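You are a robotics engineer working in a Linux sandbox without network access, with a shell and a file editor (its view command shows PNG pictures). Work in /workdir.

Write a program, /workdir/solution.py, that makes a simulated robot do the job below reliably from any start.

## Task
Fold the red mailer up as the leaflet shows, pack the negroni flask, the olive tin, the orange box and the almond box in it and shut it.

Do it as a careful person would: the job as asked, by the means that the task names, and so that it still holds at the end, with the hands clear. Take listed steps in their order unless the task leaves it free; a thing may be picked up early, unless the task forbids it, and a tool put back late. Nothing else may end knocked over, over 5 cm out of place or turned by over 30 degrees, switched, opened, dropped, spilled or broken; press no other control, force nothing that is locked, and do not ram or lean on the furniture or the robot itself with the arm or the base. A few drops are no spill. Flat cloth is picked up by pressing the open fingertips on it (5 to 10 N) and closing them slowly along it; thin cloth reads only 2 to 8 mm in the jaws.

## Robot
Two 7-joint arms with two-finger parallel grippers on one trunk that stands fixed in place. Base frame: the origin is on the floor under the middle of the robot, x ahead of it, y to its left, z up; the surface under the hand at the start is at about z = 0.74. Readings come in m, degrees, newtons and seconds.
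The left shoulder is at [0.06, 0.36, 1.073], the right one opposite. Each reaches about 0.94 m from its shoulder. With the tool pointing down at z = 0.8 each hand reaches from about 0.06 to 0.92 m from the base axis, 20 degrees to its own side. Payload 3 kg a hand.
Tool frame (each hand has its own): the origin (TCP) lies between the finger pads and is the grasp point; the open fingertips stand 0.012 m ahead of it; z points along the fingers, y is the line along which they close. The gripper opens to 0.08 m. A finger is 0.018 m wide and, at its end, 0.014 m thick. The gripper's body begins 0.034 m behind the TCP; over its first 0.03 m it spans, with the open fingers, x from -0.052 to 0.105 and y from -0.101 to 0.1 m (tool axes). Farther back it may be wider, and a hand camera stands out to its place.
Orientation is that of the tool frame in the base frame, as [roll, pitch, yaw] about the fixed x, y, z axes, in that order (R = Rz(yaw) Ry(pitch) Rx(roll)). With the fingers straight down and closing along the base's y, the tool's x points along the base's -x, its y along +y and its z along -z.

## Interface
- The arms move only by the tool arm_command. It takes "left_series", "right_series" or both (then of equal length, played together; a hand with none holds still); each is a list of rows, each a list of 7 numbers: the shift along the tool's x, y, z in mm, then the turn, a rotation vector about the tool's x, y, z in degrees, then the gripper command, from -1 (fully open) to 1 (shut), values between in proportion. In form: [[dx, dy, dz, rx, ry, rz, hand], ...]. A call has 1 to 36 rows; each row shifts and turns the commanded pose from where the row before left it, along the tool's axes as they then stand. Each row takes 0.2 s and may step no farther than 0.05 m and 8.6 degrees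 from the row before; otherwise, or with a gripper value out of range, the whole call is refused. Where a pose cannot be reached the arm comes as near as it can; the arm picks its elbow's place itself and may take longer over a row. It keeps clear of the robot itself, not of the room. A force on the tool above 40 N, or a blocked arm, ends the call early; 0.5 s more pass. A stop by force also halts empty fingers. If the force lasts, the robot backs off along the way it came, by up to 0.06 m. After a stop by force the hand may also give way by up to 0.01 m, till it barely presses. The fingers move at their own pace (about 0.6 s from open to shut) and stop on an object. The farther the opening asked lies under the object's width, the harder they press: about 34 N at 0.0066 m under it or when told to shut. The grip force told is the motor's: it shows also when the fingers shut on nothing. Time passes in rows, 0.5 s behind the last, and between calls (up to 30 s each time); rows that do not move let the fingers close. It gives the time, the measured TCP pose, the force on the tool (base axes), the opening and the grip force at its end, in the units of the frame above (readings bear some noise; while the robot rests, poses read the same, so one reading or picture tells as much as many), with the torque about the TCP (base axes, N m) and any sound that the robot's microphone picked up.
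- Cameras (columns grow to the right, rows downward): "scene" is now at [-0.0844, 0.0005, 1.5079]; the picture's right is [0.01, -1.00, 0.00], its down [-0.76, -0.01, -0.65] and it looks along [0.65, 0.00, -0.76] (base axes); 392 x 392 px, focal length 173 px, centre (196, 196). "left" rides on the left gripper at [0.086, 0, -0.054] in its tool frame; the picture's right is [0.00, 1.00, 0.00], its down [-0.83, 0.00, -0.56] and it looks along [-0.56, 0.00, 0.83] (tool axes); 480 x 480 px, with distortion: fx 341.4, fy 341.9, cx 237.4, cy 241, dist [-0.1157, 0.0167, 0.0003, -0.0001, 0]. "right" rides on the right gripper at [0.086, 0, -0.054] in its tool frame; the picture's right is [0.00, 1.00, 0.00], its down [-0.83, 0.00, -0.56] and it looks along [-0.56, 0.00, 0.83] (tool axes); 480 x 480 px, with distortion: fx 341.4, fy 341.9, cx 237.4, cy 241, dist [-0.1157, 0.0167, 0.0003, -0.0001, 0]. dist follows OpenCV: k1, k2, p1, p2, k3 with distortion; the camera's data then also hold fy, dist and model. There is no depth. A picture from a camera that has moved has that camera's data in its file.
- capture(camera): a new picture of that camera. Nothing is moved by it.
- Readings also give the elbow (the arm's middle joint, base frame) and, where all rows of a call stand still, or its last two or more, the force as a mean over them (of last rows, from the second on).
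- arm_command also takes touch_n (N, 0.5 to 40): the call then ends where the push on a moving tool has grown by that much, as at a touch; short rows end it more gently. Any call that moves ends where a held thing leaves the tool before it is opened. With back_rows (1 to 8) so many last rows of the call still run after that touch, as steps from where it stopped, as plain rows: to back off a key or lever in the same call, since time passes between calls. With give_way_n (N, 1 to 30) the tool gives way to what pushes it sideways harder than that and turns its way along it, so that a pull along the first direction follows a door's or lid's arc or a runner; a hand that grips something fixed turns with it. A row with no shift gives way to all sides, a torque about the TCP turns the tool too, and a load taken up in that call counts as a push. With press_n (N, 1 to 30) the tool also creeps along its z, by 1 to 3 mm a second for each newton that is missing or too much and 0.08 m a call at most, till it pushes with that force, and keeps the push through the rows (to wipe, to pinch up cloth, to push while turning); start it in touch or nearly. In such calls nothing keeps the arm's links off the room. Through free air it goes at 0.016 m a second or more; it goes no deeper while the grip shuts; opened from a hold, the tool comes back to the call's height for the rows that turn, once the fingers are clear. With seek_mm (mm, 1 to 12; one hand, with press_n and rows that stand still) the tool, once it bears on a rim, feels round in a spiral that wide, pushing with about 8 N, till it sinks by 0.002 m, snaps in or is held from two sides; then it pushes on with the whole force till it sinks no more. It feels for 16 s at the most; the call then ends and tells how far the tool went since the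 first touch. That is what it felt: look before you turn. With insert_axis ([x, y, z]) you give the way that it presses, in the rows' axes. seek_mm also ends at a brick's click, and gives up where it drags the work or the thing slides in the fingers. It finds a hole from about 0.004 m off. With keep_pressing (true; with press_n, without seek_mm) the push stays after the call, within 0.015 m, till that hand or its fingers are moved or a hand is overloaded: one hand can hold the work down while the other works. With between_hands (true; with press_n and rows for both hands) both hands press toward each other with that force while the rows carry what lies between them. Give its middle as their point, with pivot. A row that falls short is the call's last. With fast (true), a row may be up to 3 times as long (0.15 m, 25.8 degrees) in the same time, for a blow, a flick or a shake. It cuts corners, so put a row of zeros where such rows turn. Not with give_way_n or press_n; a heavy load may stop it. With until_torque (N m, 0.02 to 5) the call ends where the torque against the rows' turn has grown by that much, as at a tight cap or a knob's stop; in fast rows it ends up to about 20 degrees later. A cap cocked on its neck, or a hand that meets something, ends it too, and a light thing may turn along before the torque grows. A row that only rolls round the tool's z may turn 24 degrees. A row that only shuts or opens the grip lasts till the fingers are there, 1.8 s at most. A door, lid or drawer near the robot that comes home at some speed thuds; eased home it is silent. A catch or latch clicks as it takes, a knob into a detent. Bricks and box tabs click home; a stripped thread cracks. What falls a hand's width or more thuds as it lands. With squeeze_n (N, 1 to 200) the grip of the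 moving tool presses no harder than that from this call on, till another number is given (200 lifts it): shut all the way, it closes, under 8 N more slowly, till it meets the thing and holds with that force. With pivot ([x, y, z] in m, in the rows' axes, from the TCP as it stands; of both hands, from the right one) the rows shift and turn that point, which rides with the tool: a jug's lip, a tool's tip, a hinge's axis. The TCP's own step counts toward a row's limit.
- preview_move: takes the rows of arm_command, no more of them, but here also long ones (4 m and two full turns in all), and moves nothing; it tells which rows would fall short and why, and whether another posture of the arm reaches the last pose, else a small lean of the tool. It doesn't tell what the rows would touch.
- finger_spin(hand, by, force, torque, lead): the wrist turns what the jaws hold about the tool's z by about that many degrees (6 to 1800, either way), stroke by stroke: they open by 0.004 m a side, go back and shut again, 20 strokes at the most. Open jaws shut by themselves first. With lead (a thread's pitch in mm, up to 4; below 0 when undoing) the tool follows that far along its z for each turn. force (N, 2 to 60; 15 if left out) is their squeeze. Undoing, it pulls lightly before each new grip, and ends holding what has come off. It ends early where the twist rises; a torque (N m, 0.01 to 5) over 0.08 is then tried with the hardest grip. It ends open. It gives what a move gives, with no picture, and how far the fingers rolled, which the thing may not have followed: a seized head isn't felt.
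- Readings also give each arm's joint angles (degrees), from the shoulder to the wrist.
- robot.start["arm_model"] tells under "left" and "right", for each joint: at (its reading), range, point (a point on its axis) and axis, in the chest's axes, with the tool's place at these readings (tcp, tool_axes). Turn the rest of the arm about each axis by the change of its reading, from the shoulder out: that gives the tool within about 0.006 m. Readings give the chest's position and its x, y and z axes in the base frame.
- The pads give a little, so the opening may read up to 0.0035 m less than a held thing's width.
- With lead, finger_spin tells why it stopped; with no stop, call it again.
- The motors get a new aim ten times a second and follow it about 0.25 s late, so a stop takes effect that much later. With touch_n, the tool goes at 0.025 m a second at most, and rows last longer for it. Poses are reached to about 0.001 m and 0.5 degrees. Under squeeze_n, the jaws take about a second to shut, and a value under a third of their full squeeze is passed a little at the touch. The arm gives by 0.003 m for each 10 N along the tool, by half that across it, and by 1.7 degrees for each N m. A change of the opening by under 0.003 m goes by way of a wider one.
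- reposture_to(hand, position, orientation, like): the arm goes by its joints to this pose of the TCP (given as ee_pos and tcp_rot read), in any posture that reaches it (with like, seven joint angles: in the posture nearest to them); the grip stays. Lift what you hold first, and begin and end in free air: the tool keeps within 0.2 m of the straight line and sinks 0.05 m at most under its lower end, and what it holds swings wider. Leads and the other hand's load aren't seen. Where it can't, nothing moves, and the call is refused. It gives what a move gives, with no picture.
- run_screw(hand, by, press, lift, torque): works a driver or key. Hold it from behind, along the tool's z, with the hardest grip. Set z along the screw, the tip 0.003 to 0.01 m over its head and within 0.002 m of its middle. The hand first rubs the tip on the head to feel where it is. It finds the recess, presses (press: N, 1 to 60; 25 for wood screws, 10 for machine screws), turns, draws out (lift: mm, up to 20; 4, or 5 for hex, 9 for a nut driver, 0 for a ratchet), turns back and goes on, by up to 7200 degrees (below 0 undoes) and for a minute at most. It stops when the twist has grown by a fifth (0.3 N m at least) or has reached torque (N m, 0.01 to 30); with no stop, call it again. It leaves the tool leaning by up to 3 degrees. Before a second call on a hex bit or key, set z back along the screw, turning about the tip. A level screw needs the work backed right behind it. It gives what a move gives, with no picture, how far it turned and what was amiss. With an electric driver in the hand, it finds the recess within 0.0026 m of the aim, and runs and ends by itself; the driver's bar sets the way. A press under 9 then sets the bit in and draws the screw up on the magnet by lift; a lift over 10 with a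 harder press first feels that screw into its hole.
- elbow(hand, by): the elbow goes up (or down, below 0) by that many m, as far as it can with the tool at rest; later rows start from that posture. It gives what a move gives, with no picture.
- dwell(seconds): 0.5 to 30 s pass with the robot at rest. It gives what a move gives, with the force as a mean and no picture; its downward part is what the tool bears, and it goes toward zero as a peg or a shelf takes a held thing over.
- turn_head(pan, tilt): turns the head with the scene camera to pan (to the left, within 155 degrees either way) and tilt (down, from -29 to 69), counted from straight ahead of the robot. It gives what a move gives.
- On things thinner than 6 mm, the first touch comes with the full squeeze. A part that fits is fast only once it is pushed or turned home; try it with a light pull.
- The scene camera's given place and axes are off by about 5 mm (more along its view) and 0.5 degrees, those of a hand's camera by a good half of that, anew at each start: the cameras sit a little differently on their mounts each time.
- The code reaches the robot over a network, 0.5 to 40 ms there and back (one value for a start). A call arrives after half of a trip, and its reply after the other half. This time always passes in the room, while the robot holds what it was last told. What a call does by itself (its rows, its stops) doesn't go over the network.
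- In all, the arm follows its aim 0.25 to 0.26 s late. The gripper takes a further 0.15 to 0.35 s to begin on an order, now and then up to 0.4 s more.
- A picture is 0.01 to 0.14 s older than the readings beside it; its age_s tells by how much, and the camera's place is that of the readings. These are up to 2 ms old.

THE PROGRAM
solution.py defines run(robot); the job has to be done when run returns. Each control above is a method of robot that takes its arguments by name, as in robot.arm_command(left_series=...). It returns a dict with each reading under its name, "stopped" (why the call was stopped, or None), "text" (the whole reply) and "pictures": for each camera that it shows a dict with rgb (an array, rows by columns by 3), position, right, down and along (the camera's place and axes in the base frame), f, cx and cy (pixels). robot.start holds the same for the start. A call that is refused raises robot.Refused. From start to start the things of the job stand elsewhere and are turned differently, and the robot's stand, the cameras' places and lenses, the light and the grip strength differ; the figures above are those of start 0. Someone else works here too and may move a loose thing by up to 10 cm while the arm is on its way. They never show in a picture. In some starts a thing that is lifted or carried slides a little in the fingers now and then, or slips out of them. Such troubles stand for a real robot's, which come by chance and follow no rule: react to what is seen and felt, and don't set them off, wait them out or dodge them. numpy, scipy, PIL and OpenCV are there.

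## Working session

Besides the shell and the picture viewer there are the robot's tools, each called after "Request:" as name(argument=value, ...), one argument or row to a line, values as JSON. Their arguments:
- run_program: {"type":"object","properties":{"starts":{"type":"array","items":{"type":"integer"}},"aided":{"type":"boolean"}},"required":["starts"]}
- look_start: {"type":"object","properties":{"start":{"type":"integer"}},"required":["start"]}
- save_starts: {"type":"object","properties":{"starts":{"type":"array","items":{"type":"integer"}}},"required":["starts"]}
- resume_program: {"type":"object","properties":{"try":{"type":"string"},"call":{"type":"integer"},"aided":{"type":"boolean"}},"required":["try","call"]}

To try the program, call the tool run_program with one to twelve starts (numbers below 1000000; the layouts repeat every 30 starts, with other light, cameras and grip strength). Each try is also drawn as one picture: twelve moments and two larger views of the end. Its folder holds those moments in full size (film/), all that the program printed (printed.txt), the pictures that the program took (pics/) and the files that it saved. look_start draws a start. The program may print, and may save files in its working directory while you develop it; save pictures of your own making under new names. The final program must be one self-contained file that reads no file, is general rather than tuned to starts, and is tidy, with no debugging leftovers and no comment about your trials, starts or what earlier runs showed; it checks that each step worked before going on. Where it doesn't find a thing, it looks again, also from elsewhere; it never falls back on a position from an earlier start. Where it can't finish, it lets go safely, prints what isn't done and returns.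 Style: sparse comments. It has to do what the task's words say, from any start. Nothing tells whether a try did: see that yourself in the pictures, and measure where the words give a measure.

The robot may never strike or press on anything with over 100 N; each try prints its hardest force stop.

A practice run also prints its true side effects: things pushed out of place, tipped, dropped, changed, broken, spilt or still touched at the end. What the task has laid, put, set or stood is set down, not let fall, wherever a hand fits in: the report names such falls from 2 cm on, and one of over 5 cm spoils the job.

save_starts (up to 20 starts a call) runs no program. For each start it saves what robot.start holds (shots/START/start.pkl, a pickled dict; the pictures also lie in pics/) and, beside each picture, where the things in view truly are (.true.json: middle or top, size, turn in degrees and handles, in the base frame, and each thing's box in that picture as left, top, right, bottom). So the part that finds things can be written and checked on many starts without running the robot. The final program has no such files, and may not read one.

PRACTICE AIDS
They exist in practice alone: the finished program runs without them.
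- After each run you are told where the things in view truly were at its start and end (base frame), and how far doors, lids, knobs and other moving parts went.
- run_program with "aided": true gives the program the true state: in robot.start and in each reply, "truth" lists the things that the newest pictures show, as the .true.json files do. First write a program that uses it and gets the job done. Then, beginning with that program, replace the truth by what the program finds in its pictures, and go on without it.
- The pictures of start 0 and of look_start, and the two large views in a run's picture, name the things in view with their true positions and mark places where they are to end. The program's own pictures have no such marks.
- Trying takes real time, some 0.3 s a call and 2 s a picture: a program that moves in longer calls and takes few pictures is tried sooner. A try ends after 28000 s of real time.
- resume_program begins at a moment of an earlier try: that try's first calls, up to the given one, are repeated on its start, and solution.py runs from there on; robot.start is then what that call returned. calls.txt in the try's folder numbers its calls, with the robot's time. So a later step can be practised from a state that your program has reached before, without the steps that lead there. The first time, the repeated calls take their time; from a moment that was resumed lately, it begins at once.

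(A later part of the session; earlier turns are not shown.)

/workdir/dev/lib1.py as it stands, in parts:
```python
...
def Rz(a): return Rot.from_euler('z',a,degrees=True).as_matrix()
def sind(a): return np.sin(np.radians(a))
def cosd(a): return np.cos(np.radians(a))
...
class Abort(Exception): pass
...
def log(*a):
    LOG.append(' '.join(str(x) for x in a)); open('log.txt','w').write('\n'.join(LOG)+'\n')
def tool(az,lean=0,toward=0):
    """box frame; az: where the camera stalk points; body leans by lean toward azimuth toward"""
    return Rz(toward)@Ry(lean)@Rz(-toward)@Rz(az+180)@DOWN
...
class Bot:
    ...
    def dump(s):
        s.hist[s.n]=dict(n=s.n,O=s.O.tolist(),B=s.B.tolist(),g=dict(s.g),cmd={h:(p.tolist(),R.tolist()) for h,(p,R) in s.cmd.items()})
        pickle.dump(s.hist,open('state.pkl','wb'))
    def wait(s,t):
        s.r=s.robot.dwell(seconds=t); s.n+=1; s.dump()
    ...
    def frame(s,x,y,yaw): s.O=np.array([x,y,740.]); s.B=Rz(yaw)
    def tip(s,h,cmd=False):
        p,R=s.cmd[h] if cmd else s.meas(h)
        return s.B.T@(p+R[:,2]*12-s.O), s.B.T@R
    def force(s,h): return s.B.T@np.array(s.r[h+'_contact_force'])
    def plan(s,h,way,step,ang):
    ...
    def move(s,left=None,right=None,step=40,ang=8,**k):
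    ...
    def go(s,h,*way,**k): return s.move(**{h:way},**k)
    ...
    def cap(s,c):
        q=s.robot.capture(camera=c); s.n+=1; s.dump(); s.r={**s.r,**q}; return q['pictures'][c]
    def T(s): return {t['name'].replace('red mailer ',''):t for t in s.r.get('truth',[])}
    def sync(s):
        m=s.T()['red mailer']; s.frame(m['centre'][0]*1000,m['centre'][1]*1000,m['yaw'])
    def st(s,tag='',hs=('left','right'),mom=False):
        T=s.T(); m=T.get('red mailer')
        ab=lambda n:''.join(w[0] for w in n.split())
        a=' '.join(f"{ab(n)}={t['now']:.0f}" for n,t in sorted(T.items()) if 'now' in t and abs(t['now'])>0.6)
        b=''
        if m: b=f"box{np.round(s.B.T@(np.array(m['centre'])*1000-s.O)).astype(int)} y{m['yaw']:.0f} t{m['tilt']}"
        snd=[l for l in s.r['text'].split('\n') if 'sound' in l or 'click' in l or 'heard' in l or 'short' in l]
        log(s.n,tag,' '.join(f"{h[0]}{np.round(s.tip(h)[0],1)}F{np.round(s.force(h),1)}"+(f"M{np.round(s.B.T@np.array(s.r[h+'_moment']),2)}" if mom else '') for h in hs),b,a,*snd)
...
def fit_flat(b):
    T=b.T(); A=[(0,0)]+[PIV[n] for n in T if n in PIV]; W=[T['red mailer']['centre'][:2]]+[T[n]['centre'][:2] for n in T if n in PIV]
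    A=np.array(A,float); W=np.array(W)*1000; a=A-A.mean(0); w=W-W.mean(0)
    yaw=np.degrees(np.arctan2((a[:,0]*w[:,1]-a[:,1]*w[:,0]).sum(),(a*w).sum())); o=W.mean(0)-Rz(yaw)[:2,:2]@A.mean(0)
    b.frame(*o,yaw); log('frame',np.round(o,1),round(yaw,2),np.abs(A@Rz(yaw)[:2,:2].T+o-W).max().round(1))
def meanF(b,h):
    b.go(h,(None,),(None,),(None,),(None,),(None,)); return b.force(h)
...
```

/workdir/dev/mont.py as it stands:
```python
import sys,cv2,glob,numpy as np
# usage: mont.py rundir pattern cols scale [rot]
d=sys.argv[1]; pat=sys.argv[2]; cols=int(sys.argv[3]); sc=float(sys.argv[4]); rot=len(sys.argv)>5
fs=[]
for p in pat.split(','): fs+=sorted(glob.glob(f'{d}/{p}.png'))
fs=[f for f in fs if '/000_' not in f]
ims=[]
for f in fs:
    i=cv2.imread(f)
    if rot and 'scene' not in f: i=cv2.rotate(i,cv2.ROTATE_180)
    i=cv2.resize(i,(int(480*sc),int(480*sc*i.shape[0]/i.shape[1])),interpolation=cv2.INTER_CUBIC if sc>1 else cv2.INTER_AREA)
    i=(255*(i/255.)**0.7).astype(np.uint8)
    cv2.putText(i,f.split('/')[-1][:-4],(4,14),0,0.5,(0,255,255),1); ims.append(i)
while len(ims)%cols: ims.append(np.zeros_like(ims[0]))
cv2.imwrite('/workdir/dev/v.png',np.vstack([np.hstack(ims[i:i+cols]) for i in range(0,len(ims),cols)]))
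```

View /workdir/dev/v.png

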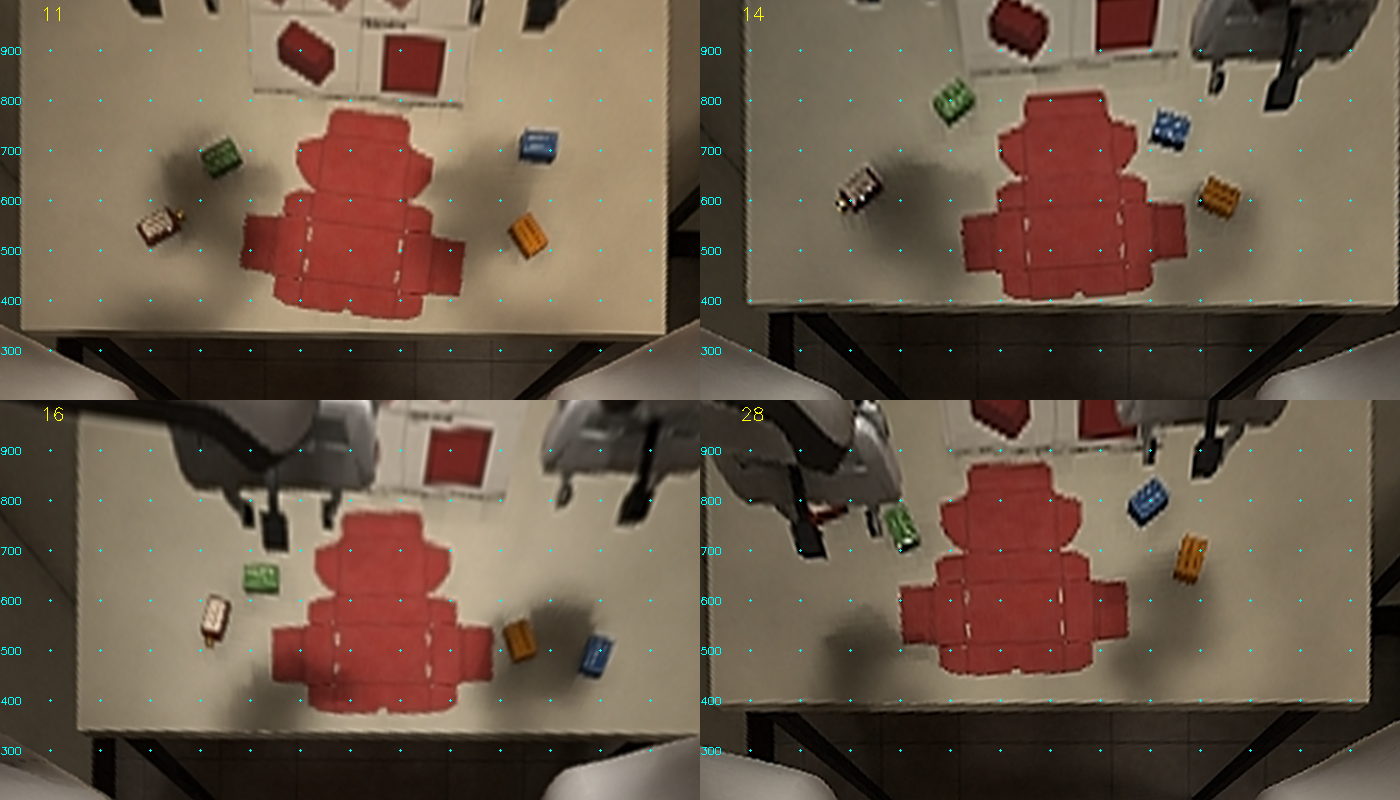

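```bash
cd /workdir; cat >> dev/lib1.py <<'E'
def wallpose(th,r,X=0,off=0,az=180,Y0=-59,z0=1.5):
    """hand along the front wall at angle th, tips r from the crease, off toward the outer face"""
    u=np.array([0,-cosd(th),sind(th)]); n=np.array([0,-sind(th),-cosd(th)])
    return np.array([X,Y0,z0])+r*u+off*n, tool(az,90-th,-90)
E
dev/mk <<'E'
def main(robot):
    b=Bot(robot); fit_flat(b); L=['left']
    b.move(left=[((0,40,150),tool(180),-1),((0,40,12),)],right=[((300,60,250),tool(0),-1)])
    b.cap('left')
    b.go('left',((0,40,5),),step=4); b.go('left',((0,40,0.5),),step=1); b.st('press',L)
    b.frame(383,-16,-90)
    b.go('left',((0,40,0.5),tool(180)),step=6,ang=2); b.st('dragged',L)
    b.go('left',((0,40,60),)); b.cap('scene'); b.st('up',L)
    p,R=wallpose(32,36,X=-35)
    b.go('left',((-35,-150,90),tool(180,30,-90)),(p+[0,-60,0],R),(p+[0,-20,0],)); b.go('left',(p,),step=6); b.st('at',L,1)
    b.cap('left')
    for g in (-0.6,-0.2,0.2,0.6,1): b.go('left',(None,None,g),(None,)); b.st(('g',g,b.r['left_grip_width']),L,1)
    b.cap('left'); b.cap('scene')
    def to(th,a0):
        b.go('left',*[wallpose(t,36,X=-35) for t in np.linspace(a0,th,int(abs(th-a0)/6)+2)[1:]]); meanF(b,'left'); b.st(th,L,1); return th
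    a=32
    for th in (45,60,75,90,75,60,45,60,75,90,105,120,105,90,75,60,75,90,105,120): a=to(th,a)
    for i in range(3): b.wait(6); b.st('wait',L,1)
    for th in (105,90,75,60): a=to(th,a)
    b.cap('scene')
E
```

```text
(no output)
```

Request:
run_program(
  starts=[11],
  aided=true,
)

```text
start 11: the program ran to its end; ended at 14 s after 9 calls; force stops 0; side effects: none; picture: runs/018_start11/film.png
truly, at the start (base frame, m): red mailer middle [0.482, -0.016, 0.741], turned -97.0 degrees; negroni flask middle [0.531, 0.361, 0.749], turned -60.0 degrees; red mailer inside top [0.486, -0.017, 0.743], turned -97.0 degrees; olive tin middle [0.663, 0.245, 0.749], turned -61.0 degrees; orange box middle [0.517, -0.364, 0.749], turned -146.0 degrees; almond box middle [0.693, -0.383, 0.75], turned -96.0 degrees; red mailer right back ear middle [0.554, -0.147, 0.741], turned to 0.0 degrees (shut 90.0, open 0.0); red mailer right lid wing middle [0.645, -0.145, 0.741], turned to 0.0 degrees (shut 90.0, open 0.0); red mailer left inner wall middle [0.505, 0.175, 0.741], turned to 0.0 degrees (shut 90.0, open 0.0); red mailer left wall top middle [0.501, 0.143, 0.741], turned to 0.0 degrees (shut 90.0, open 0.0); red mailer right inner wall middle [0.459, -0.208, 0.741], turned to 0.0 degrees (shut 90.0, open 0.0); red mailer right wall top middle [0.463, -0.176, 0.741], turned to 0.0 degrees (shut 90.0, open 0.0); red mailer left back ear middle [0.583, 0.093, 0.741], turned to 0.0 degrees (shut 90.0, open 0.0); red mailer right outer wall middle [0.467, -0.144, 0.741], turned to -0.0 degrees (shut 90.0, open 0.0); red mailer left outer wall middle [0.497, 0.111, 0.741], turned to -0.0 degrees (shut 90.0, open 0.0); red mailer left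 lid wing middle [0.67, 0.07, 0.741], turned to 0.0 degrees (shut 90.0, open 0.0)
truly, at the end (base frame, m): red mailer middle [0.443, -0.017, 0.742], turned -95.0 degrees; negroni flask middle [0.531, 0.361, 0.749], turned -60.0 degrees; red mailer inside top [0.447, -0.018, 0.743], turned -95.0 degrees; olive tin middle [0.663, 0.245, 0.749], turned -61.0 degrees; orange box middle [0.517, -0.364, 0.749], turned -146.0 degrees; almond box middle [0.693, -0.383, 0.75], turned -96.0 degrees; red mailer front wall middle [0.355, -0.01, 0.742], turned to 0.0 degrees (shut 90.0, open 0.0); red mailer left front ear middle [0.367, 0.111, 0.742], turned to 0.0 degrees (shut 90.0, open 0.0); red mailer right front ear middle [0.345, -0.13, 0.742], turned to 0.0 degrees (shut 90.0, open 0.0); red mailer left outer wall middle [0.454, 0.11, 0.742], turned to 0.0 degrees (shut 90.0, open 0.0); red mailer left wall top middle [0.457, 0.143, 0.742], turned to 0.0 degrees (shut 90.0, open 0.0); red mailer right outer wall middle [0.432, -0.145, 0.742], turned to 0.0 degrees (shut 90.0, open 0.0); red mailer left inner wall middle [0.46, 0.175, 0.742], turned to 0.0 degrees (shut 90.0, open 0.0); red mailer right wall top middle [0.429, -0.178, 0.742], turned to 0.0 degrees (shut 90.0, open 0.0); red mailer right inner wall middle [0.426, -0.21, 0.742], turned to 0.0 degrees (shut 90.0, open 0.0); red mailer back wall middle [0.531, -0.025, 0.742], turned to -0.0 degrees (shut 90.0, open 0.0)
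truly, parts that move: red mailer right back ear turns from 90 (shut) to 0 (open) degrees: 0 at the start, 0 to 0.1 on the way, 0.1 at the end; red mailer right lid wing turns from 90 (shut) to 0 (open) degrees: 0 at the start, 0 to 0 on the way, 0 at the end; red mailer left inner wall turns from 90 (shut) to 0 (open) degrees: 0 at the start, 0 to 0 on the way, 0 at the end; red mailer left wall top turns from 90 (shut) to 0 (open) degrees: 0 at the start, 0 to 0 on the way, 0 at the end; red mailer right inner wall turns from 90 (shut) to 0 (open) degrees: 0 at the start, 0 to 0 on the way, 0 at the end; red mailer right wall top turns from 90 (shut) to 0 (open) degrees: 0 at the start, 0 to 0 on the way, 0 at the end; red mailer left back ear turns from 90 (shut) to 0 (open) degrees: 0 at the start, 0 to 0 on the way, 0 at the end; red mailer right outer wall turns from 90 (shut) to 0 (open) degrees: -0 at the start, -0 to -0 on the way, 0 at the end
```

```bash
cd /workdir; dev/lg
```

```text
18:43:55
frame [481.8 -16.5] -96.81 0.9
4 press l[0.3 40.4 3.3]F[1.4 -1.7 7.5] box[0 0 1] y-97 t0 
5 dragged l[-0.2 41. 3.3]F[-2.6 1.9 11.1] box[1 60 1] y-95 t0 
7 up l[-0.5 39.9 57.7]F[0.3 0.8 0.] box[1 60 2] y-95 t0 
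FAR left 44.93758353919152 clock: 13.6
left hand out of reach, approached as far as the arm can: row 8 (row 8: the arm would meet the robot's body; short by 0.007 m and 3.0 degrees)
left joints allow a turn about the tool's z of: [280.0, -40.0]
aborted
```

```bash
cd /workdir; dev/mk <<'E'
def main(robot):
    b=Bot(robot); fit_flat(b); L=['left']
    b.move(left=[((0,10,150),tool(180),-1),((0,10,12),)],right=[((300,60,250),tool(0),-1)])
    b.cap('left'); sg=1
    for name,R,g,z0 in (('open',tool(180),-1,3.2),('shut',tool(180),1,3.2),('pitch20',tool(180,20,180),1,6.3),('roll15',tool(180,15,-90),1,6.8),('pad',tool(180,10,-90),-1,12.5)):
        for dz,step in ((1.2,6),(3.5,6),(8,6),(3.5,1.5)):
            b.go('left',((b.tip('left',True)[0][0],10,z0+6),R,g),(None,),(None,)); b.rel('left',[0,0,-5],step=3); b.rel('left',[0,0,-1-dz],step=1.5)
            c0=np.array(b.T()['red mailer']['centre'])*1000; F=b.force('left')
            b.rel('left',[30*sg,0,0],step=step); c1=np.array(b.T()['red mailer']['centre'])*1000
            log(name,dz,step,'F0',np.round(F,1),'F1',np.round(b.force('left'),1),'moved',np.round(b.B.T@(c1-c0))*sg,b.T()['red mailer']['yaw'],np.round(b.tip('left')[0]-b.tip('left',True)[0],1)); sg=-sg
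            b.rel('left',[0,0,dz+4])
E
```

```text
(no output)
```

Request:
run_program(
  starts=[11],
  aided=true,
)

```text
start 11: the program ran to its end; ended at 127 s after 102 calls; force stops 6, the hardest at 40 N; side effects: none; picture: runs/019_start11/film.png
truly, at the start (base frame, m): red mailer middle [0.482, -0.016, 0.741], turned -97.0 degrees; negroni flask middle [0.531, 0.361, 0.749], turned -60.0 degrees; red mailer inside top [0.486, -0.017, 0.743], turned -97.0 degrees; olive tin middle [0.663, 0.245, 0.749], turned -61.0 degrees; orange box middle [0.517, -0.364, 0.749], turned -146.0 degrees; almond box middle [0.693, -0.383, 0.75], turned -96.0 degrees; red mailer right back ear middle [0.554, -0.147, 0.741], turned to 0.0 degrees (shut 90.0, open 0.0); red mailer right lid wing middle [0.645, -0.145, 0.741], turned to 0.0 degrees (shut 90.0, open 0.0); red mailer left inner wall middle [0.505, 0.175, 0.741], turned to 0.0 degrees (shut 90.0, open 0.0); red mailer left wall top middle [0.501, 0.143, 0.741], turned to 0.0 degrees (shut 90.0, open 0.0); red mailer right inner wall middle [0.459, -0.208, 0.741], turned to 0.0 degrees (shut 90.0, open 0.0); red mailer right wall top middle [0.463, -0.176, 0.741], turned to 0.0 degrees (shut 90.0, open 0.0); red mailer left back ear middle [0.583, 0.093, 0.741], turned to 0.0 degrees (shut 90.0, open 0.0); red mailer right outer wall middle [0.467, -0.144, 0.741], turned to -0.0 degrees (shut 90.0, open 0.0); red mailer left outer wall middle [0.497, 0.111, 0.741], turned to -0.0 degrees (shut 90.0, open 0.0); red mailer left lid wing middle [0.67, 0.07, 0.741], turned to 0.0 degrees (shut 90.0, open 0.0)
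truly, at the end (base frame, m): red mailer middle [0.513, 0.101, 0.742], turned -103.0 degrees; negroni flask middle [0.531, 0.365, 0.749], turned -59.0 degrees; red mailer inside top [0.517, 0.1, 0.743], turned -103.0 degrees; olive tin middle [0.663, 0.245, 0.749], turned -61.0 degrees; orange box middle [0.517, -0.364, 0.749], turned -146.0 degrees; almond box middle [0.693, -0.383, 0.75], turned -96.0 degrees; red mailer front wall middle [0.427, 0.121, 0.742], turned to 0.0 degrees (shut 90.0, open 0.0); red mailer left outer wall middle [0.542, 0.225, 0.742], turned to 0.1 degrees (shut 90.0, open 0.0); red mailer back wall middle [0.599, 0.081, 0.742], turned to -0.0 degrees (shut 90.0, open 0.0); red mailer left front ear middle [0.455, 0.238, 0.742], turned to 0.1 degrees (shut 90.0, open 0.0); red mailer left wall top middle [0.549, 0.257, 0.742], turned to 0.1 degrees (shut 90.0, open 0.0); red mailer left back ear middle [0.625, 0.199, 0.742], turned to 0.0 degrees (shut 90.0, open 0.0); red mailer left inner wall middle [0.556, 0.289, 0.742], turned to 0.0 degrees (shut 90.0, open 0.0); red mailer right outer wall middle [0.484, -0.024, 0.742], turned to 0.0 degrees (shut 90.0, open 0.0); red mailer right front ear middle [0.401, 0.002, 0.742], turned to 0.1 degrees (shut 90.0, open 0.0); red mailer right back ear middle [0.571, -0.037, 0.742], turned to 0.0 degrees (shut 90.0, open 0.0)
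truly, parts that move: red mailer right back ear turns from 90 (shut) to 0 (open) degrees: 0 at the start, 0 to 0 on the way, 0 at the end; red mailer right lid wing turns from 90 (shut) to 0 (open) degrees: 0 at the start, 0 to 0 on the way, 0 at the end; red mailer left inner wall turns from 90 (shut) to 0 (open) degrees: 0 at the start, 0 to 0 on the way, 0 at the end; red mailer left wall top turns from 90 (shut) to 0 (open) degrees: 0 at the start, 0 to 0.1 on the way, 0.1 at the end; red mailer right inner wall turns from 90 (shut) to 0 (open) degrees: 0 at the start, 0 to 0 on the way, -0 at the end; red mailer right wall top turns from 90 (shut) to 0 (open) degrees: 0 at the start, 0 to 0 on the way, 0 at the end; red mailer left back ear turns from 90 (shut) to 0 (open) degrees: 0 at the start, 0 to 0 on the way, 0 at the end; red mailer right outer wall turns from 90 (shut) to 0 (open) degrees: -0 at the start, -0 to -0 on the way, 0 at the end
```

```bash
cd /workdir; dev/lg
```

```text
18:49:01
frame [481.8 -16.5] -96.81 0.9
open 1.2 6 F0 [-1.6 -2.1 5.] F1 [-6.3 -2.4 14.7] moved [9. 1. 0.] -97.0 [-0.3 0.1 1.3]
open 3.5 6 F0 [-1.6 -1.9 9.5] F1 [1.5 -1.3 9.2] moved [12. -1. -0.] -97.0 [2.5 0.3 3.6]
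STOP stopped in row 2 (left hand): the force on the tool passed its limit at 40 N (the readings are from after the stop); the commanded pose is now the measured one
open 8 6 F0 [-5.2 -5.1 20.1] F1 [0.2 0.2 1.4] moved [0. 0. 0.] -97.0 [0. 0. 0.]
open 3.5 1.5 F0 [-1.5 -4. 9.5] F1 [2.5 -0.4 6.8] moved [14. -1. -0.] -98.0 [1.6 1.1 3.5]
STOP stopped in row 4 (left hand): the force on the tool passed its limit at 40 N (the readings are from after the stop); the commanded pose is now the measured one
shut 1.2 6 F0 [-1. 0.6 4.2] F1 [0.2 -1.1 2.] moved [6. -0. 0.] -97.0 [0. 0. 0.]
shut 3.5 6 F0 [-1.5 -2. 6.7] F1 [1.7 -0.1 2.3] moved [20. -1. -0.] -98.0 [0.5 1.3 3.5]
STOP stopped in row 2 (left hand): the force on the tool passed its limit at 40 N (the readings are from after the stop); the commanded pose is now the measured one
shut 8 6 F0 [-3.7 -3.9 17.7] F1 [-0.1 -0.2 1.] moved [0. 0. 0.] -98.0 [0. 0. 0.]
shut 3.5 1.5 F0 [-2.1 -1.2 10.4] F1 [2.7 -1.5 10.] moved [19. -2. -0.] -99.0 [1.9 1.7 3.4]
pitch20 1.2 6 F0 [-1.4 -0.5 3.4] F1 [-1.7 1. 4.4] moved [13. 2. 0.] -99.0 [-1.1 0.3 1.]
pitch20 3.5 6 F0 [-2.3 -0.2 9.5] F1 [2.9 -0.3 8.] moved [20. -1. -0.] -99.0 [3.3 0.6 3.4]
STOP stopped in row 3 (left hand): the force on the tool passed its limit at 40 N (the readings are from after the stop); the commanded pose is now the measured one
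pitch20 8 6 F0 [0.5 -5.6 17.9] F1 [-0.1 0.2 1.6] moved [1. 1. 0.] -99.0 [0. 0. 0.]
pitch20 3.5 1.5 F0 [-1.4 0.7 6.3] F1 [3.8 -0.3 9.5] moved [18. -1. -0.] -100.0 [1.9 0. 3.5]
roll15 1.2 6 F0 [0.3 -0.1 4.7] F1 [-2.5 0.3 5.9] moved [20. 1. 0.] -98.0 [0.6 0.1 0.6]
roll15 3.5 6 F0 [-0.5 -1.6 6.8] F1 [2.2 -1.6 7.] moved [21. -1. -0.] -100.0 [2.8 0.8 2.9]
STOP stopped in row 4 (left hand): the force on the tool passed its limit at 40 N (the readings are from after the stop); the commanded pose is now the measured one
roll15 8 6 F0 [-2.2 -2.7 15.8] F1 [-0.3 0.4 5.2] moved [10. 2. 0.] -99.0 [0. 0. 0.]
roll15 3.5 1.5 F0 [-2. -1.7 8.2] F1 [4.5 -0.4 8.9] moved [23. -0. -0.] -101.0 [2.2 -0.1 2.7]
pad 1.2 6 F0 [-2.1 -0.1 4.5] F1 [-2.5 0.4 6.4] moved [23. 3. 0.] -100.0 [-0.6 -0.3 0.3]
pad 3.5 6 F0 [-0.5 1.1 8.9] F1 [3.2 0.6 8.6] moved [24. -0. -0.] -101.0 [0.7 -0.4 2.4]
STOP stopped in row 2 (left hand): the force on the tool passed its limit at 40 N (the readings are from after the stop); the commanded pose is now the measured one
pad 8 6 F0 [-3.1 1.1 16.1] F1 [0.2 -1.3 3.5] moved [2. -2. 0.] -101.0 [0. 0. 0.]
pad 3.5 1.5 F0 [-0.7 -0.8 6.4] F1 [2.3 -0.6 8.9] moved [24. -1. -0.] -103.0 [0.8 -0. 3.]
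```

```bash
cd /workdir; cat >> dev/lib1.py <<'E'
def wrap(a): return (a+180)%360-180
def drag(b,x,y,yaw,dz=2.0,step=8,n=4):
    """truth-aided two-handed drag of the flat blank"""
    for it in range(n):
        b.cap('scene'); m=b.T()['red mailer']; c=np.array([*m['centre'][:2],0])*1000; a0=m['yaw']
        da=wrap(yaw-a0); c0=c+Rz(a0)@[0,55,0]; c1=np.array([x,y,0])+Rz(yaw)@[0,55,0]
        log('drag',np.round(c),a0,'left',np.round(c1-c0),da)
        if abs(da)<1.6 and np.linalg.norm(c1-c0)<5: break
        da=np.clip(da,-70,70); b.frame(0,0,0)
        def way(h,t,z):
            s=1 if h=='left' else -1; az=90*s+da*(t-0.5)
            return (c0+(c1-c0)*t+80*np.array([cosd(az),sind(az),0])+[0,0,z],tool(az,12,az+35*s),1)
        z0=3.2+9*sind(10)+14*sind(7)
        both=lambda ts,z,**k: b.move(**{h:[way(h,t,z) for t in ts] for h in ('left','right')},**k)
        if b.tip('left')[0][2]>100: both([0],100)
        both([0],z0+5); both([0],z0+1,step=3); both([0],z0-dz,step=1.5); b.st('press')
        N=int(max(abs(da)*80/57,np.linalg.norm(c1-c0))/step)+1
        both(np.linspace(0,1,N+1)[1:],z0-dz); b.st('end'); both([1],25)
    b.cap('scene'); b.sync()
E
dev/mk <<'E'
def main(robot):
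    b=Bot(robot); L=['left']
    drag(b,383,-16,-90)
    b.move(left=[((-80,50,90),),((-35,-90,90),tool(180,20,-90),-1)],right=[((80,50,90),),((300,60,250),tool(0),-1)]); b.cap('left'); fit_flat(b)
    p,R=wallpose(40,36,X=-35)
    b.go('left',(p+[0,-25,35],tool(180,30,-90)),(p+[0,-22,5],tool(180,42,-90))); b.go('left',(p,R),step=6); b.st('at',L,1)
    b.cap('left')
    for g in (-0.6,-0.2,0.2,0.6,1): b.go('left',(None,None,g),(None,)); b.st(('g',g,b.r['left_grip_width']),L,1)
    b.cap('left'); b.cap('scene')
    def to(th,a0):
        b.go('left',*[wallpose(t,36,X=-35) for t in np.linspace(a0,th,int(abs(th-a0)/6)+2)[1:]]); meanF(b,'left'); b.st(th,L,1); return th
    a=40
    for th in (60,75,90,75,60,45,60,75,90,105,120,105,90,75,60,75,90,105,120): a=to(th,a)
    for i in range(3): b.wait(6); b.st('wait',L,1)
    for th in (105,90,75,60): a=to(th,a)
    b.cap('scene')
E
```

```text
(no output)
```

Request:
run_program(
  starts=[11],
  aided=true,
)

```text
start 11: the program ran to its end; ended at 113 s after 83 calls; force stops 0; side effects: none; picture: runs/020_start11/film.png
truly, at the start (base frame, m): red mailer middle [0.482, -0.016, 0.741], turned -97.0 degrees; negroni flask middle [0.531, 0.361, 0.749], turned -60.0 degrees; red mailer inside top [0.486, -0.017, 0.743], turned -97.0 degrees; olive tin middle [0.663, 0.245, 0.749], turned -61.0 degrees; orange box middle [0.517, -0.364, 0.749], turned -146.0 degrees; almond box middle [0.693, -0.383, 0.75], turned -96.0 degrees; red mailer right back ear middle [0.554, -0.147, 0.741], turned to 0.0 degrees (shut 90.0, open 0.0); red mailer right lid wing middle [0.645, -0.145, 0.741], turned to 0.0 degrees (shut 90.0, open 0.0); red mailer left inner wall middle [0.505, 0.175, 0.741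], turned to 0.0 degrees (shut 90.0, open 0.0); red mailer left wall top middle [0.501, 0.143, 0.741], turned to 0.0 degrees (shut 90.0, open 0.0); red mailer right inner wall middle [0.459, -0.208, 0.741], turned to 0.0 degrees (shut 90.0, open 0.0); red mailer right wall top middle [0.463, -0.176, 0.741], turned to 0.0 degrees (shut 90.0, open 0.0); red mailer left back ear middle [0.583, 0.093, 0.741], turned to 0.0 degrees (shut 90.0, open 0.0); red mailer right outer wall middle [0.467, -0.144, 0.741], turned to -0.0 degrees (shut 90.0, open 0.0); red mailer left outer wall middle [0.497, 0.111, 0.741], turned to -0.0 degrees (shut 90.0, open 0.0); red mailer left lid wing middle [0.67, 0.07, 0.741], turned to 0.0 degrees (shut 90.0, open 0.0)
truly, at the end (base frame, m): red mailer middle [0.407, -0.017, 0.742], turned -91.0 degrees; negroni flask middle [0.531, 0.361, 0.749], turned -60.0 degrees; red mailer inside top [0.411, -0.017, 0.743], turned -91.0 degrees; olive tin middle [0.663, 0.245, 0.749], turned -61.0 degrees; orange box middle [0.517, -0.364, 0.749], turned -146.0 degrees; almond box middle [0.693, -0.383, 0.75], turned -96.0 degrees; red mailer front wall middle [0.319, -0.015, 0.742], turned to 0.2 degrees (shut 90.0, open 0.0); red mailer left front ear middle [0.322, 0.106, 0.742], turned to 0.1 degrees (shut 90.0, open 0.0); red mailer left outer wall middle [0.41, 0.111, 0.742], turned to 0.0 degrees (shut 90.0, open 0.0); red mailer right front ear middle [0.317, -0.136, 0.742], turned to 0.0 degrees (shut 90.0, open 0.0); red mailer left wall top middle [0.41, 0.144, 0.742], turned to 0.0 degrees (shut 90.0, open 0.0); red mailer left inner wall middle [0.411, 0.176, 0.742], turned to 0.0 degrees (shut 90.0, open 0.0); red mailer right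 outer wall middle [0.404, -0.145, 0.742], turned to -0.0 degrees (shut 90.0, open 0.0); red mailer back wall middle [0.496, -0.018, 0.741], turned to -0.0 degrees (shut 90.0, open 0.0); red mailer left back ear middle [0.497, 0.103, 0.742], turned to 0.0 degrees (shut 90.0, open 0.0); red mailer right wall top middle [0.404, -0.177, 0.741], turned to 0.0 degrees (shut 90.0, open 0.0)
truly, parts that move: red mailer right back ear turns from 90 (shut) to 0 (open) degrees: 0 at the start, 0 to 0 on the way, 0 at the end; red mailer right lid wing turns from 90 (shut) to 0 (open) degrees: 0 at the start, 0 to 0 on the way, 0 at the end; red mailer left inner wall turns from 90 (shut) to 0 (open) degrees: 0 at the start, 0 to 0 on the way, 0 at the end; red mailer left wall top turns from 90 (shut) to 0 (open) degrees: 0 at the start, 0 to 0 on the way, 0 at the end; red mailer right inner wall turns from 90 (shut) to 0 (open) degrees: 0 at the start, 0 to 0 on the way, -0 at the end; red mailer right wall top turns from 90 (shut) to 0 (open) degrees: 0 at the start, 0 to 0 on the way, 0 at the end; red mailer left back ear turns from 90 (shut) to 0 (open) degrees: 0 at the start, 0 to 0 on the way, 0 at the end; red mailer right outer wall turns from 90 (shut) to 0 (open) degrees: -0 at the start, -0 to -0 on the way, -0 at the end
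```

```bash
cd /workdir; dev/lg
```

```text
18:53:46
drag [482. -16. 0.] -97.0 left [-99. 7. 0.] 7.0
5 press l[541.9 57. 5.6]F[-0.3 -0.1 3.5] r[531.4 -102.1 5.8]F[-1.1 1.3 2.8] box[482 -17 1] y-97 t0 
6 end l[433.8 63.9 5.5]F[1.3 1.3 5.5] r[442.6 -97.4 5.5]F[0.9 0.1 4.2] box[405 -16 1] y-94 t0 
drag [405. -16. 0.] -94.0 left [-22. 4. 0.] 4.0
11 press l[462.3 60.3 5.4]F[-0.9 0.2 4.3] r[456.8 -99.5 5.9]F[-0.9 2.6 2.8] box[405 -16 1] y-94 t0 
12 end l[435.3 64.1 5.5]F[1.1 1.8 4.9] r[440.4 -96.6 5.4]F[1.3 1. 3.8] box[389 -16 1] y-91 t0 
drag [389. -16. 0.] -91.0 left [-6. 1. 0.] 1.0
17 press l[445. 63.3 5.8]F[0.6 0.9 1.1] r[443. -96.9 5.8]F[-0.3 -0.2 2.3] box[389 -16 1] y-91 t0 
18 end l[437.4 63.8 5.5]F[0.5 0.4 3.5] r[439.1 -95.7 5.7]F[-0.9 -2. 3.5] box[385 -16 1] y-91 t0 
drag [385. -16. 0.] -91.0 left [-2. 1. 0.] 1.0
frame [384.6 -16.] -90.57 0.6
25 at l[-35.1 -86.4 24.2]F[0.5 -0.3 -0.6]M[-0.02 -0.02 -0.01] box[0 0 2] y-91 t0 
27 ('g', -0.6, 0.0639) l[-35.1 -86.6 24.2]F[0.2 0.1 -0.2]M[-0.01 -0.02 0.] box[0 6 3] y-91 t1 
28 ('g', -0.2, 0.048) l[-35.1 -86.6 24.2]F[0.4 0. -0.3]M[0. 0. -0.04] box[0 14 4] y-91 t2 bw=1
29 ('g', 0.2, 0.0323) l[-35.1 -86.6 24.2]F[-0.6 -0.4 0.3]M[-0.01 0.04 -0.03] box[1 22 2] y-91 t0 
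30 ('g', 0.6, 0.0162) l[-35.1 -86.6 24.2]F[-0. 0.2 -0.5]M[-0.01 -0.01 0.01] box[1 22 2] y-91 t0 
31 ('g', 1, 0.0002) l[-35.1 -86.6 24.2]F[-0.3 -0.4 -0.3]M[-0.01 -0.02 0.01] box[1 22 2] y-91 t0 
35 60 l[-34.9 -77.4 32.2]F[0.4 -0.5 0.5]M[-0.03 0.01 0.] box[1 22 2] y-91 t0 
37 75 l[-34.6 -68.9 36.4]F[0.6 0.5 -0.3]M[-0.01 0.01 0.] box[1 22 2] y-91 t0 
39 90 l[-34.7 -58.4 37.3]F[0.3 -0.2 0.1]M[0.06 -0.02 0.02] box[1 22 2] y-91 t0 
41 75 l[-34.7 -68. 35.7]F[1.1 1.4 -0.5]M[0.02 -0.04 0.05] box[1 22 2] y-91 t0 
43 60 l[-34.9 -77. 32.4]F[0.3 1. 0.4]M[-0.01 0.04 0.01] box[1 22 2] y-91 t0 
45 45 l[-35.2 -84.7 26.3]F[0.1 0.1 0.]M[-0.04 0.01 0.01] box[1 22 2] y-91 t0 
47 60 l[-34.8 -77.3 32.]F[0.3 -0.1 0.4]M[0.03 0. 0.01] box[1 22 2] y-91 t0 
49 75 l[-35.9 -68.1 35.2]F[-0.4 -0.1 0.4]M[0.01 0.02 0.01] box[1 22 2] y-91 t0 
51 90 l[-35.6 -59.4 36.4]F[-0.1 0.1 1.1]M[0.02 0.02 -0.01] box[1 22 2] y-91 t0 
53 105 l[-34.1 -49.5 35.9]F[0.2 0.2 0.]M[-0.01 -0. 0.02] box[1 22 2] y-91 t0 
55 120 l[-34.8 -40.7 31.3]F[-0.1 -0.9 0.1]M[0.01 -0.04 0.] box[1 22 2] y-91 t0 
57 105 l[-34.5 -48.2 35.]F[0.5 0. -0.1]M[-0.01 -0. -0.02] box[1 22 2] y-91 t0 
59 90 l[-34.4 -58.5 37.3]F[1. 0.1 0.4]M[0.01 0.04 0.] box[1 22 2] y-91 t0 
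61 75 l[-34.7 -67.3 35.7]F[-0.3 0.8 0.6]M[-0.01 0.01 0.01] box[1 22 2] y-91 t0 
63 60 l[-34.6 -75.6 32.3]F[-1.2 -0.4 0.7]M[0.05 0.03 0.02] box[1 22 2] y-91 t0 
65 75 l[-34.3 -67.7 35.5]F[0. -0.5 1.1]M[0.04 0. 0.] box[1 22 2] y-91 t0 
67 90 l[-34.6 -58.2 36.5]F[-0.3 0.2 0.1]M[0.03 -0.02 0.] box[1 22 2] y-91 t0 
69 105 l[-35.3 -49. 35.7]F[0.5 0.1 -0.2]M[0.01 0.01 -0.01] box[1 22 2] y-91 t0 
71 120 l[-35. -40.8 32.1]F[0.9 -0.3 0.]M[-0.01 -0. -0.02] box[1 22 2] y-91 t0 
72 wait l[-35. -40.8 32.1]F[1.4 -0.1 0.6]M[0.01 0. 0.01] box[1 22 2] y-91 t0 
73 wait l[-35. -40.8 32.1]F[-0.5 -0.4 0.1]M[-0.04 0.03 -0.01] box[1 22 2] y-91 t0 
74 wait l[-35. -40.8 32.1]F[0.2 0.3 0.6]M[-0.02 -0.02 0.02] box[1 22 2] y-91 t0 
76 105 l[-34.4 -48.7 34.9]F[0.1 -0.4 -0.8]M[-0. 0.02 -0.06] box[1 22 2] y-91 t0 
78 90 l[-34.7 -58.6 36.3]F[0.2 0.3 -0.4]M[-0.02 0.02 -0.01] box[1 22 2] y-91 t0 
80 75 l[-34.7 -68.5 35.1]F[-0.3 0.1 0.2]M[-0.01 -0.02 -0.02] box[1 22 2] y-91 t0 
82 60 l[-34.4 -76.8 31.3]F[-0.9 0.3 -0.1]M[0.02 -0.02 0.01] box[1 22 2] y-91 t0 
```

```bash
cd /workdir; cat >> dev/lib1.py <<'E'
def G(w): return 1-w/40
def fork(phi,g,Y,z,X=-35,az=180):
    """upper finger's inner tip corner at (Y,z)"""
    n=np.array([0,-sind(phi),-cosd(phi)]); return np.array([X,Y,z])+g/2*n,tool(az,90-phi,-90),G(g)
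E
dev/mk 020 23 <<'E'
def main(robot):
    b=Bot(robot); L=['left']; b.frame(384.6,-16,-90.57); b.cap('left')
    f=35
    b.go('left',fork(f,26,-100,50),fork(f,26,-106,30),fork(f,26,-106,8)); b.go('left',fork(f,26,-100,6),fork(f,26,-83,6),step=6); b.st('in',L,1)
    b.cap('left')
    b.go('left',fork(f,26,-80,32),step=6); b.st('lift',L,1)
    for g in (20,14,8,0): b.go('left',(None,None,G(g)),(None,)); b.st(('g',g,b.r['left_grip_width']),L,1)
    b.cap('left'); b.cap('scene')
    def to(th,a0):
        b.go('left',*[wallpose(t,34,X=-35) for t in np.linspace(a0,th,int(abs(th-a0)/6)+2)[1:]]); meanF(b,'left'); b.st(th,L,1); return th
    a=f
    for th in (45,60,75,90,75,60,45,60,75,90,105,120,105,90,75,60,75,90,105,120):
        a=to(th,a)
        if b.r['left_grip_width']<0.0008: raise Abort()
    for i in range(3): b.wait(6); b.st('wait',L,1)
    for th in (105,90,75,60): a=to(th,a)
    b.cap('scene')
E
cat runs/020_start11/calls.txt | sed -n 20,26p | cut -c1-150
```

```text
20 20.3 s capture
21 20.3 s capture
22 22.7 s arm_command
23 22.7 s capture
24 24.0 s arm_command
25 25.4 s arm_command
26 25.4 s capture
```

Request:
resume_program(
  try="020_start11",
  call=23,
  aided=true,
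)

```text
start 11: the program ran to its end; ended at 22 s after 3 calls; force stops 0; side effects: none; picture: runs/021_start11/film.png
truly, at the start (base frame, m): red mailer middle [0.482, -0.016, 0.741], turned -97.0 degrees; negroni flask middle [0.531, 0.361, 0.749], turned -60.0 degrees; red mailer inside top [0.486, -0.017, 0.743], turned -97.0 degrees; olive tin middle [0.663, 0.245, 0.749], turned -61.0 degrees; orange box middle [0.517, -0.364, 0.749], turned -146.0 degrees; almond box middle [0.693, -0.383, 0.75], turned -96.0 degrees; red mailer right back ear middle [0.554, -0.147, 0.741], turned to 0.0 degrees (shut 90.0, open 0.0); red mailer right lid wing middle [0.645, -0.145, 0.741], turned to 0.0 degrees (shut 90.0, open 0.0); red mailer left inner wall middle [0.505, 0.175, 0.741], turned to 0.0 degrees (shut 90.0, open 0.0); red mailer left wall top middle [0.501, 0.143, 0.741], turned to 0.0 degrees (shut 90.0, open 0.0); red mailer right inner wall middle [0.459, -0.208, 0.741], turned to 0.0 degrees (shut 90.0, open 0.0); red mailer right wall top middle [0.463, -0.176, 0.741], turned to 0.0 degrees (shut 90.0, open 0.0); red mailer left back ear middle [0.583, 0.093, 0.741], turned to 0.0 degrees (shut 90.0, open 0.0); red mailer right outer wall middle [0.467, -0.144, 0.741], turned to -0.0 degrees (shut 90.0, open 0.0); red mailer left outer wall middle [0.497, 0.111, 0.741], turned to -0.0 degrees (shut 90.0, open 0.0); red mailer left lid wing middle [0.67, 0.07, 0.741], turned to 0.0 degrees (shut 90.0, open 0.0)
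truly, at the end (base frame, m): red mailer middle [0.386, -0.015, 0.742], turned -91.0 degrees; negroni flask middle [0.531, 0.361, 0.749], turned -60.0 degrees; red mailer inside top [0.39, -0.015, 0.743], turned -91.0 degrees; olive tin middle [0.663, 0.245, 0.749], turned -61.0 degrees; orange box middle [0.517, -0.364, 0.749], turned -146.0 degrees; almond box middle [0.693, -0.383, 0.75], turned -96.0 degrees; red mailer front wall middle [0.297, -0.013, 0.742], turned to 0.1 degrees (shut 90.0, open 0.0); red mailer left front ear middle [0.301, 0.108, 0.742], turned to 0.0 degrees (shut 90.0, open 0.0); red mailer left outer wall middle [0.388, 0.113, 0.742], turned to 0.0 degrees (shut 90.0, open 0.0); red mailer right front ear middle [0.296, -0.134, 0.742], turned to 0.0 degrees (shut 90.0, open 0.0); red mailer left wall top middle [0.389, 0.146, 0.742], turned to 0.0 degrees (shut 90.0, open 0.0); red mailer right outer wall middle [0.383, -0.143, 0.742], turned to 0.0 degrees (shut 90.0, open 0.0); red mailer left inner wall middle [0.389, 0.178, 0.742], turned to 0.0 degrees (shut 90.0, open 0.0); red mailer back wall middle [0.474, -0.017, 0.742], turned to 0.0 degrees (shut 90.0, open 0.0); red mailer left back ear middle [0.475, 0.104, 0.742], turned to 0.1 degrees (shut 90.0, open 0.0); red mailer right wall top middle [0.383, -0.176, 0.742], turned to -0.0 degrees (shut 90.0, open 0.0)
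truly, parts that move: red mailer right back ear turns from 90 (shut) to 0 (open) degrees: 0 at the start, 0 to 0 on the way, 0 at the end; red mailer right lid wing turns from 90 (shut) to 0 (open) degrees: 0 at the start, 0 to 0 on the way, 0 at the end; red mailer left inner wall turns from 90 (shut) to 0 (open) degrees: 0 at the start, 0 to 0 on the way, 0 at the end; red mailer left wall top turns from 90 (shut) to 0 (open) degrees: 0 at the start, 0 to 0 on the way, 0 at the end; red mailer right inner wall turns from 90 (shut) to 0 (open) degrees: 0 at the start, 0 to 0 on the way, -0 at the end; red mailer right wall top turns from 90 (shut) to 0 (open) degrees: 0 at the start, 0 to 0 on the way, -0 at the end; red mailer left back ear turns from 90 (shut) to 0 (open) degrees: 0 at the start, 0 to 0.1 on the way, 0.1 at the end; red mailer right outer wall turns from 90 (shut) to 0 (open) degrees: -0 at the start, -0 to -0 on the way, 0 at the end
```

```bash
cd /workdir; dev/lg
```

```text
18:56:12
FAR left 45.803596437572395 clock: 22.4
left hand out of reach, approached as far as the arm can: row 5 (row 5: the arm would meet the robot's body; short by 0.004 m and 3.0 degrees)
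left joints allow a turn about the tool's z of: [250.0, -40.0]
aborted
```

```bash
cd /workdir; cat >> dev/lib1.py <<'E'
def preview(b,h,*way,step=45,ang=8):
    p,R=b.cmd[h]; rows=[]
    for p1,R1,g in b.plan(h,way,step,ang):
        rows.append([float(x) for x in (*(R.T@(p1-p)),*np.degrees(Rot.from_matrix(R.T@R1).as_rotvec()),g)]); p,R=p1,R1
    q=b.robot.preview_move(**{h+'_series':rows[:36]}); b.n+=1; b.dump(); return len(rows),q['text']
E
dev/mk <<'E'
import re
def main(robot):
    b=Bot(robot); b.frame(0,0,0)
    b.move(left=[((450,100,200),tool(90),1)],right=[((450,-450,250),tool(270))])
    for az in (90,0,180):
      for y in (-100,0,100,200):
        o=[]
        for ln in (30,40,50,60):
            if az==180 and ln>30: continue
            way=[((400,y,10),tool(az,ln,180))]; n0=len(b.plan('left',way,45,8))
            n,t=preview(b,'left',*way,*[((x,y,0),) for x in range(380,170,-15)])
            m=re.search(r'row (\d+): ([^;)]*)',t)
            o.append((ln,380-15*(int(m.group(1))-n0-1),m.group(2)[-12:]) if m else (ln,'ok'))
        log(az,y,o)
    log(t)
    b.go('left',((520,100,250),tool(0,15,0))); b.cap('left'); b.go('left',((520,100,250),tool(0,50,0))); b.cap('left')
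E
```

```text
(no output)
```

Request:
run_program(
  starts=[11],
)

```text
start 11: the program ran to its end; ended at 9 s after 41 calls; force stops 0; side effects: none; picture: runs/022_start11/film.png
truly, at the start (base frame, m): red mailer middle [0.482, -0.016, 0.741], turned -97.0 degrees; negroni flask middle [0.531, 0.361, 0.749], turned -60.0 degrees; red mailer inside top [0.486, -0.017, 0.743], turned -97.0 degrees; olive tin middle [0.663, 0.245, 0.749], turned -61.0 degrees; orange box middle [0.517, -0.364, 0.749], turned -146.0 degrees; almond box middle [0.693, -0.383, 0.75], turned -96.0 degrees; red mailer right back ear middle [0.554, -0.147, 0.741], turned to 0.0 degrees (shut 90.0, open 0.0); red mailer right lid wing middle [0.645, -0.145, 0.741], turned to 0.0 degrees (shut 90.0, open 0.0); red mailer left inner wall middle [0.505, 0.175, 0.741], turned to 0.0 degrees (shut 90.0, open 0.0); red mailer left wall top middle [0.501, 0.143, 0.741], turned to 0.0 degrees (shut 90.0, open 0.0); red mailer right inner wall middle [0.459, -0.208, 0.741], turned to 0.0 degrees (shut 90.0, open 0.0); red mailer right wall top middle [0.463, -0.176, 0.741], turned to 0.0 degrees (shut 90.0, open 0.0); red mailer left back ear middle [0.583, 0.093, 0.741], turned to 0.0 degrees (shut 90.0, open 0.0); red mailer right outer wall middle [0.467, -0.144, 0.741], turned to -0.0 degrees (shut 90.0, open 0.0); red mailer left outer wall middle [0.497, 0.111, 0.741], turned to -0.0 degrees (shut 90.0, open 0.0); red mailer left lid wing middle [0.67, 0.07, 0.741], turned to 0.0 degrees (shut 90.0, open 0.0)
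truly, at the end (base frame, m): red mailer middle [0.482, -0.016, 0.741], turned -97.0 degrees; negroni flask middle [0.531, 0.361, 0.749], turned -60.0 degrees; red mailer inside top [0.486, -0.017, 0.743], turned -97.0 degrees; olive tin middle [0.663, 0.245, 0.749], turned -61.0 degrees; orange box middle [0.517, -0.364, 0.749], turned -146.0 degrees; almond box middle [0.693, -0.383, 0.75], turned -96.0 degrees; red mailer left outer wall middle [0.497, 0.111, 0.741], turned to -0.0 degrees (shut 90.0, open 0.0); red mailer left wall top middle [0.501, 0.143, 0.741], turned to 0.0 degrees (shut 90.0, open 0.0); red mailer left back ear middle [0.583, 0.093, 0.741], turned to 0.0 degrees (shut 90.0, open 0.0); red mailer left inner wall middle [0.505, 0.175, 0.741], turned to 0.0 degrees (shut 90.0, open 0.0); red mailer left front ear middle [0.41, 0.114, 0.741], turned to -0.0 degrees (shut 90.0, open 0.0); red mailer back wall middle [0.57, -0.027, 0.741], turned to -0.0 degrees (shut 90.0, open 0.0); red mailer left lid wing middle [0.67, 0.07, 0.741], turned to 0.0 degrees (shut 90.0, open 0.0); red mailer front wall middle [0.395, -0.006, 0.741], turned to 0.0 degrees (shut 90.0, open 0.0); red mailer lid middle [0.656, -0.037, 0.741], turned to -0.0 degrees (shut 90.0, open 0.0); red mailer right inner wall middle [0.459, -0.208, 0.741], turned to 0.0 degrees (shut 90.0, open 0.0)
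truly, parts that move: red mailer right back ear turns from 90 (shut) to 0 (open) degrees: 0 at the start, 0 to 0 on the way, 0 at the end; red mailer right lid wing turns from 90 (shut) to 0 (open) degrees: 0 at the start, 0 to 0 on the way, 0 at the end; red mailer left inner wall turns from 90 (shut) to 0 (open) degrees: 0 at the start, 0 to 0 on the way, 0 at the end; red mailer left wall top turns from 90 (shut) to 0 (open) degrees: 0 at the start, 0 to 0 on the way, 0 at the end; red mailer right inner wall turns from 90 (shut) to 0 (open) degrees: 0 at the start, 0 to 0 on the way, 0 at the end; red mailer right wall top turns from 90 (shut) to 0 (open) degrees: 0 at the start, 0 to 0 on the way, 0 at the end; red mailer left back ear turns from 90 (shut) to 0 (open) degrees: 0 at the start, 0 to 0 on the way, 0 at the end; red mailer right outer wall turns from 90 (shut) to 0 (open) degrees: -0 at the start, -0 to -0 on the way, -0 at the end
```

```bash
cd /workdir; dev/lg; python3 dev/mont.py $(ls -d runs/* | tail -1) 'pics/*' 2 1 r
```

```text
18:57:51
90 -100 [(30, 275, "robot's body"), (40, 290, "robot's body"), (50, 320, "robot's body"), (60, 320, "robot's body")]
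90 0 [(30, 275, "robot's body"), (40, 290, "robot's body"), (50, 320, "robot's body"), (60, 320, "robot's body")]
90 100 [(30, 275, "robot's body"), (40, 290, "robot's body"), (50, 320, "robot's body"), (60, 320, "robot's body")]
90 200 [(30, 275, "robot's body"), (40, 290, "robot's body"), (50, 320, "robot's body"), (60, 320, "robot's body")]
0 -100 [(30, 'ok'), (40, 'ok'), (50, 230, "robot's body"), (60, 260, "robot's body")]
0 0 [(30, 'ok'), (40, 'ok'), (50, 230, "robot's body"), (60, 260, "robot's body")]
0 100 [(30, 'ok'), (40, 'ok'), (50, 230, "robot's body"), (60, 260, "robot's body")]
0 200 [(30, 200, "robot's body"), (40, 215, "robot's body"), (50, 230, "robot's body"), (60, 260, "robot's body")]
180 -100 [(30, 'ok')]
180 0 [(30, 'ok')]
180 100 [(30, 'ok')]
180 200 [(30, 200, "robot's body")]
left hand would fall short: row 25, 26 (row 25: the arm would meet the robot's body; short by 0.015 m and 0.0 degrees; no clear posture reaches the last pose from here; it does with the tool turned by [9.0, 11.0, 5.0] degrees about the base axes)
```

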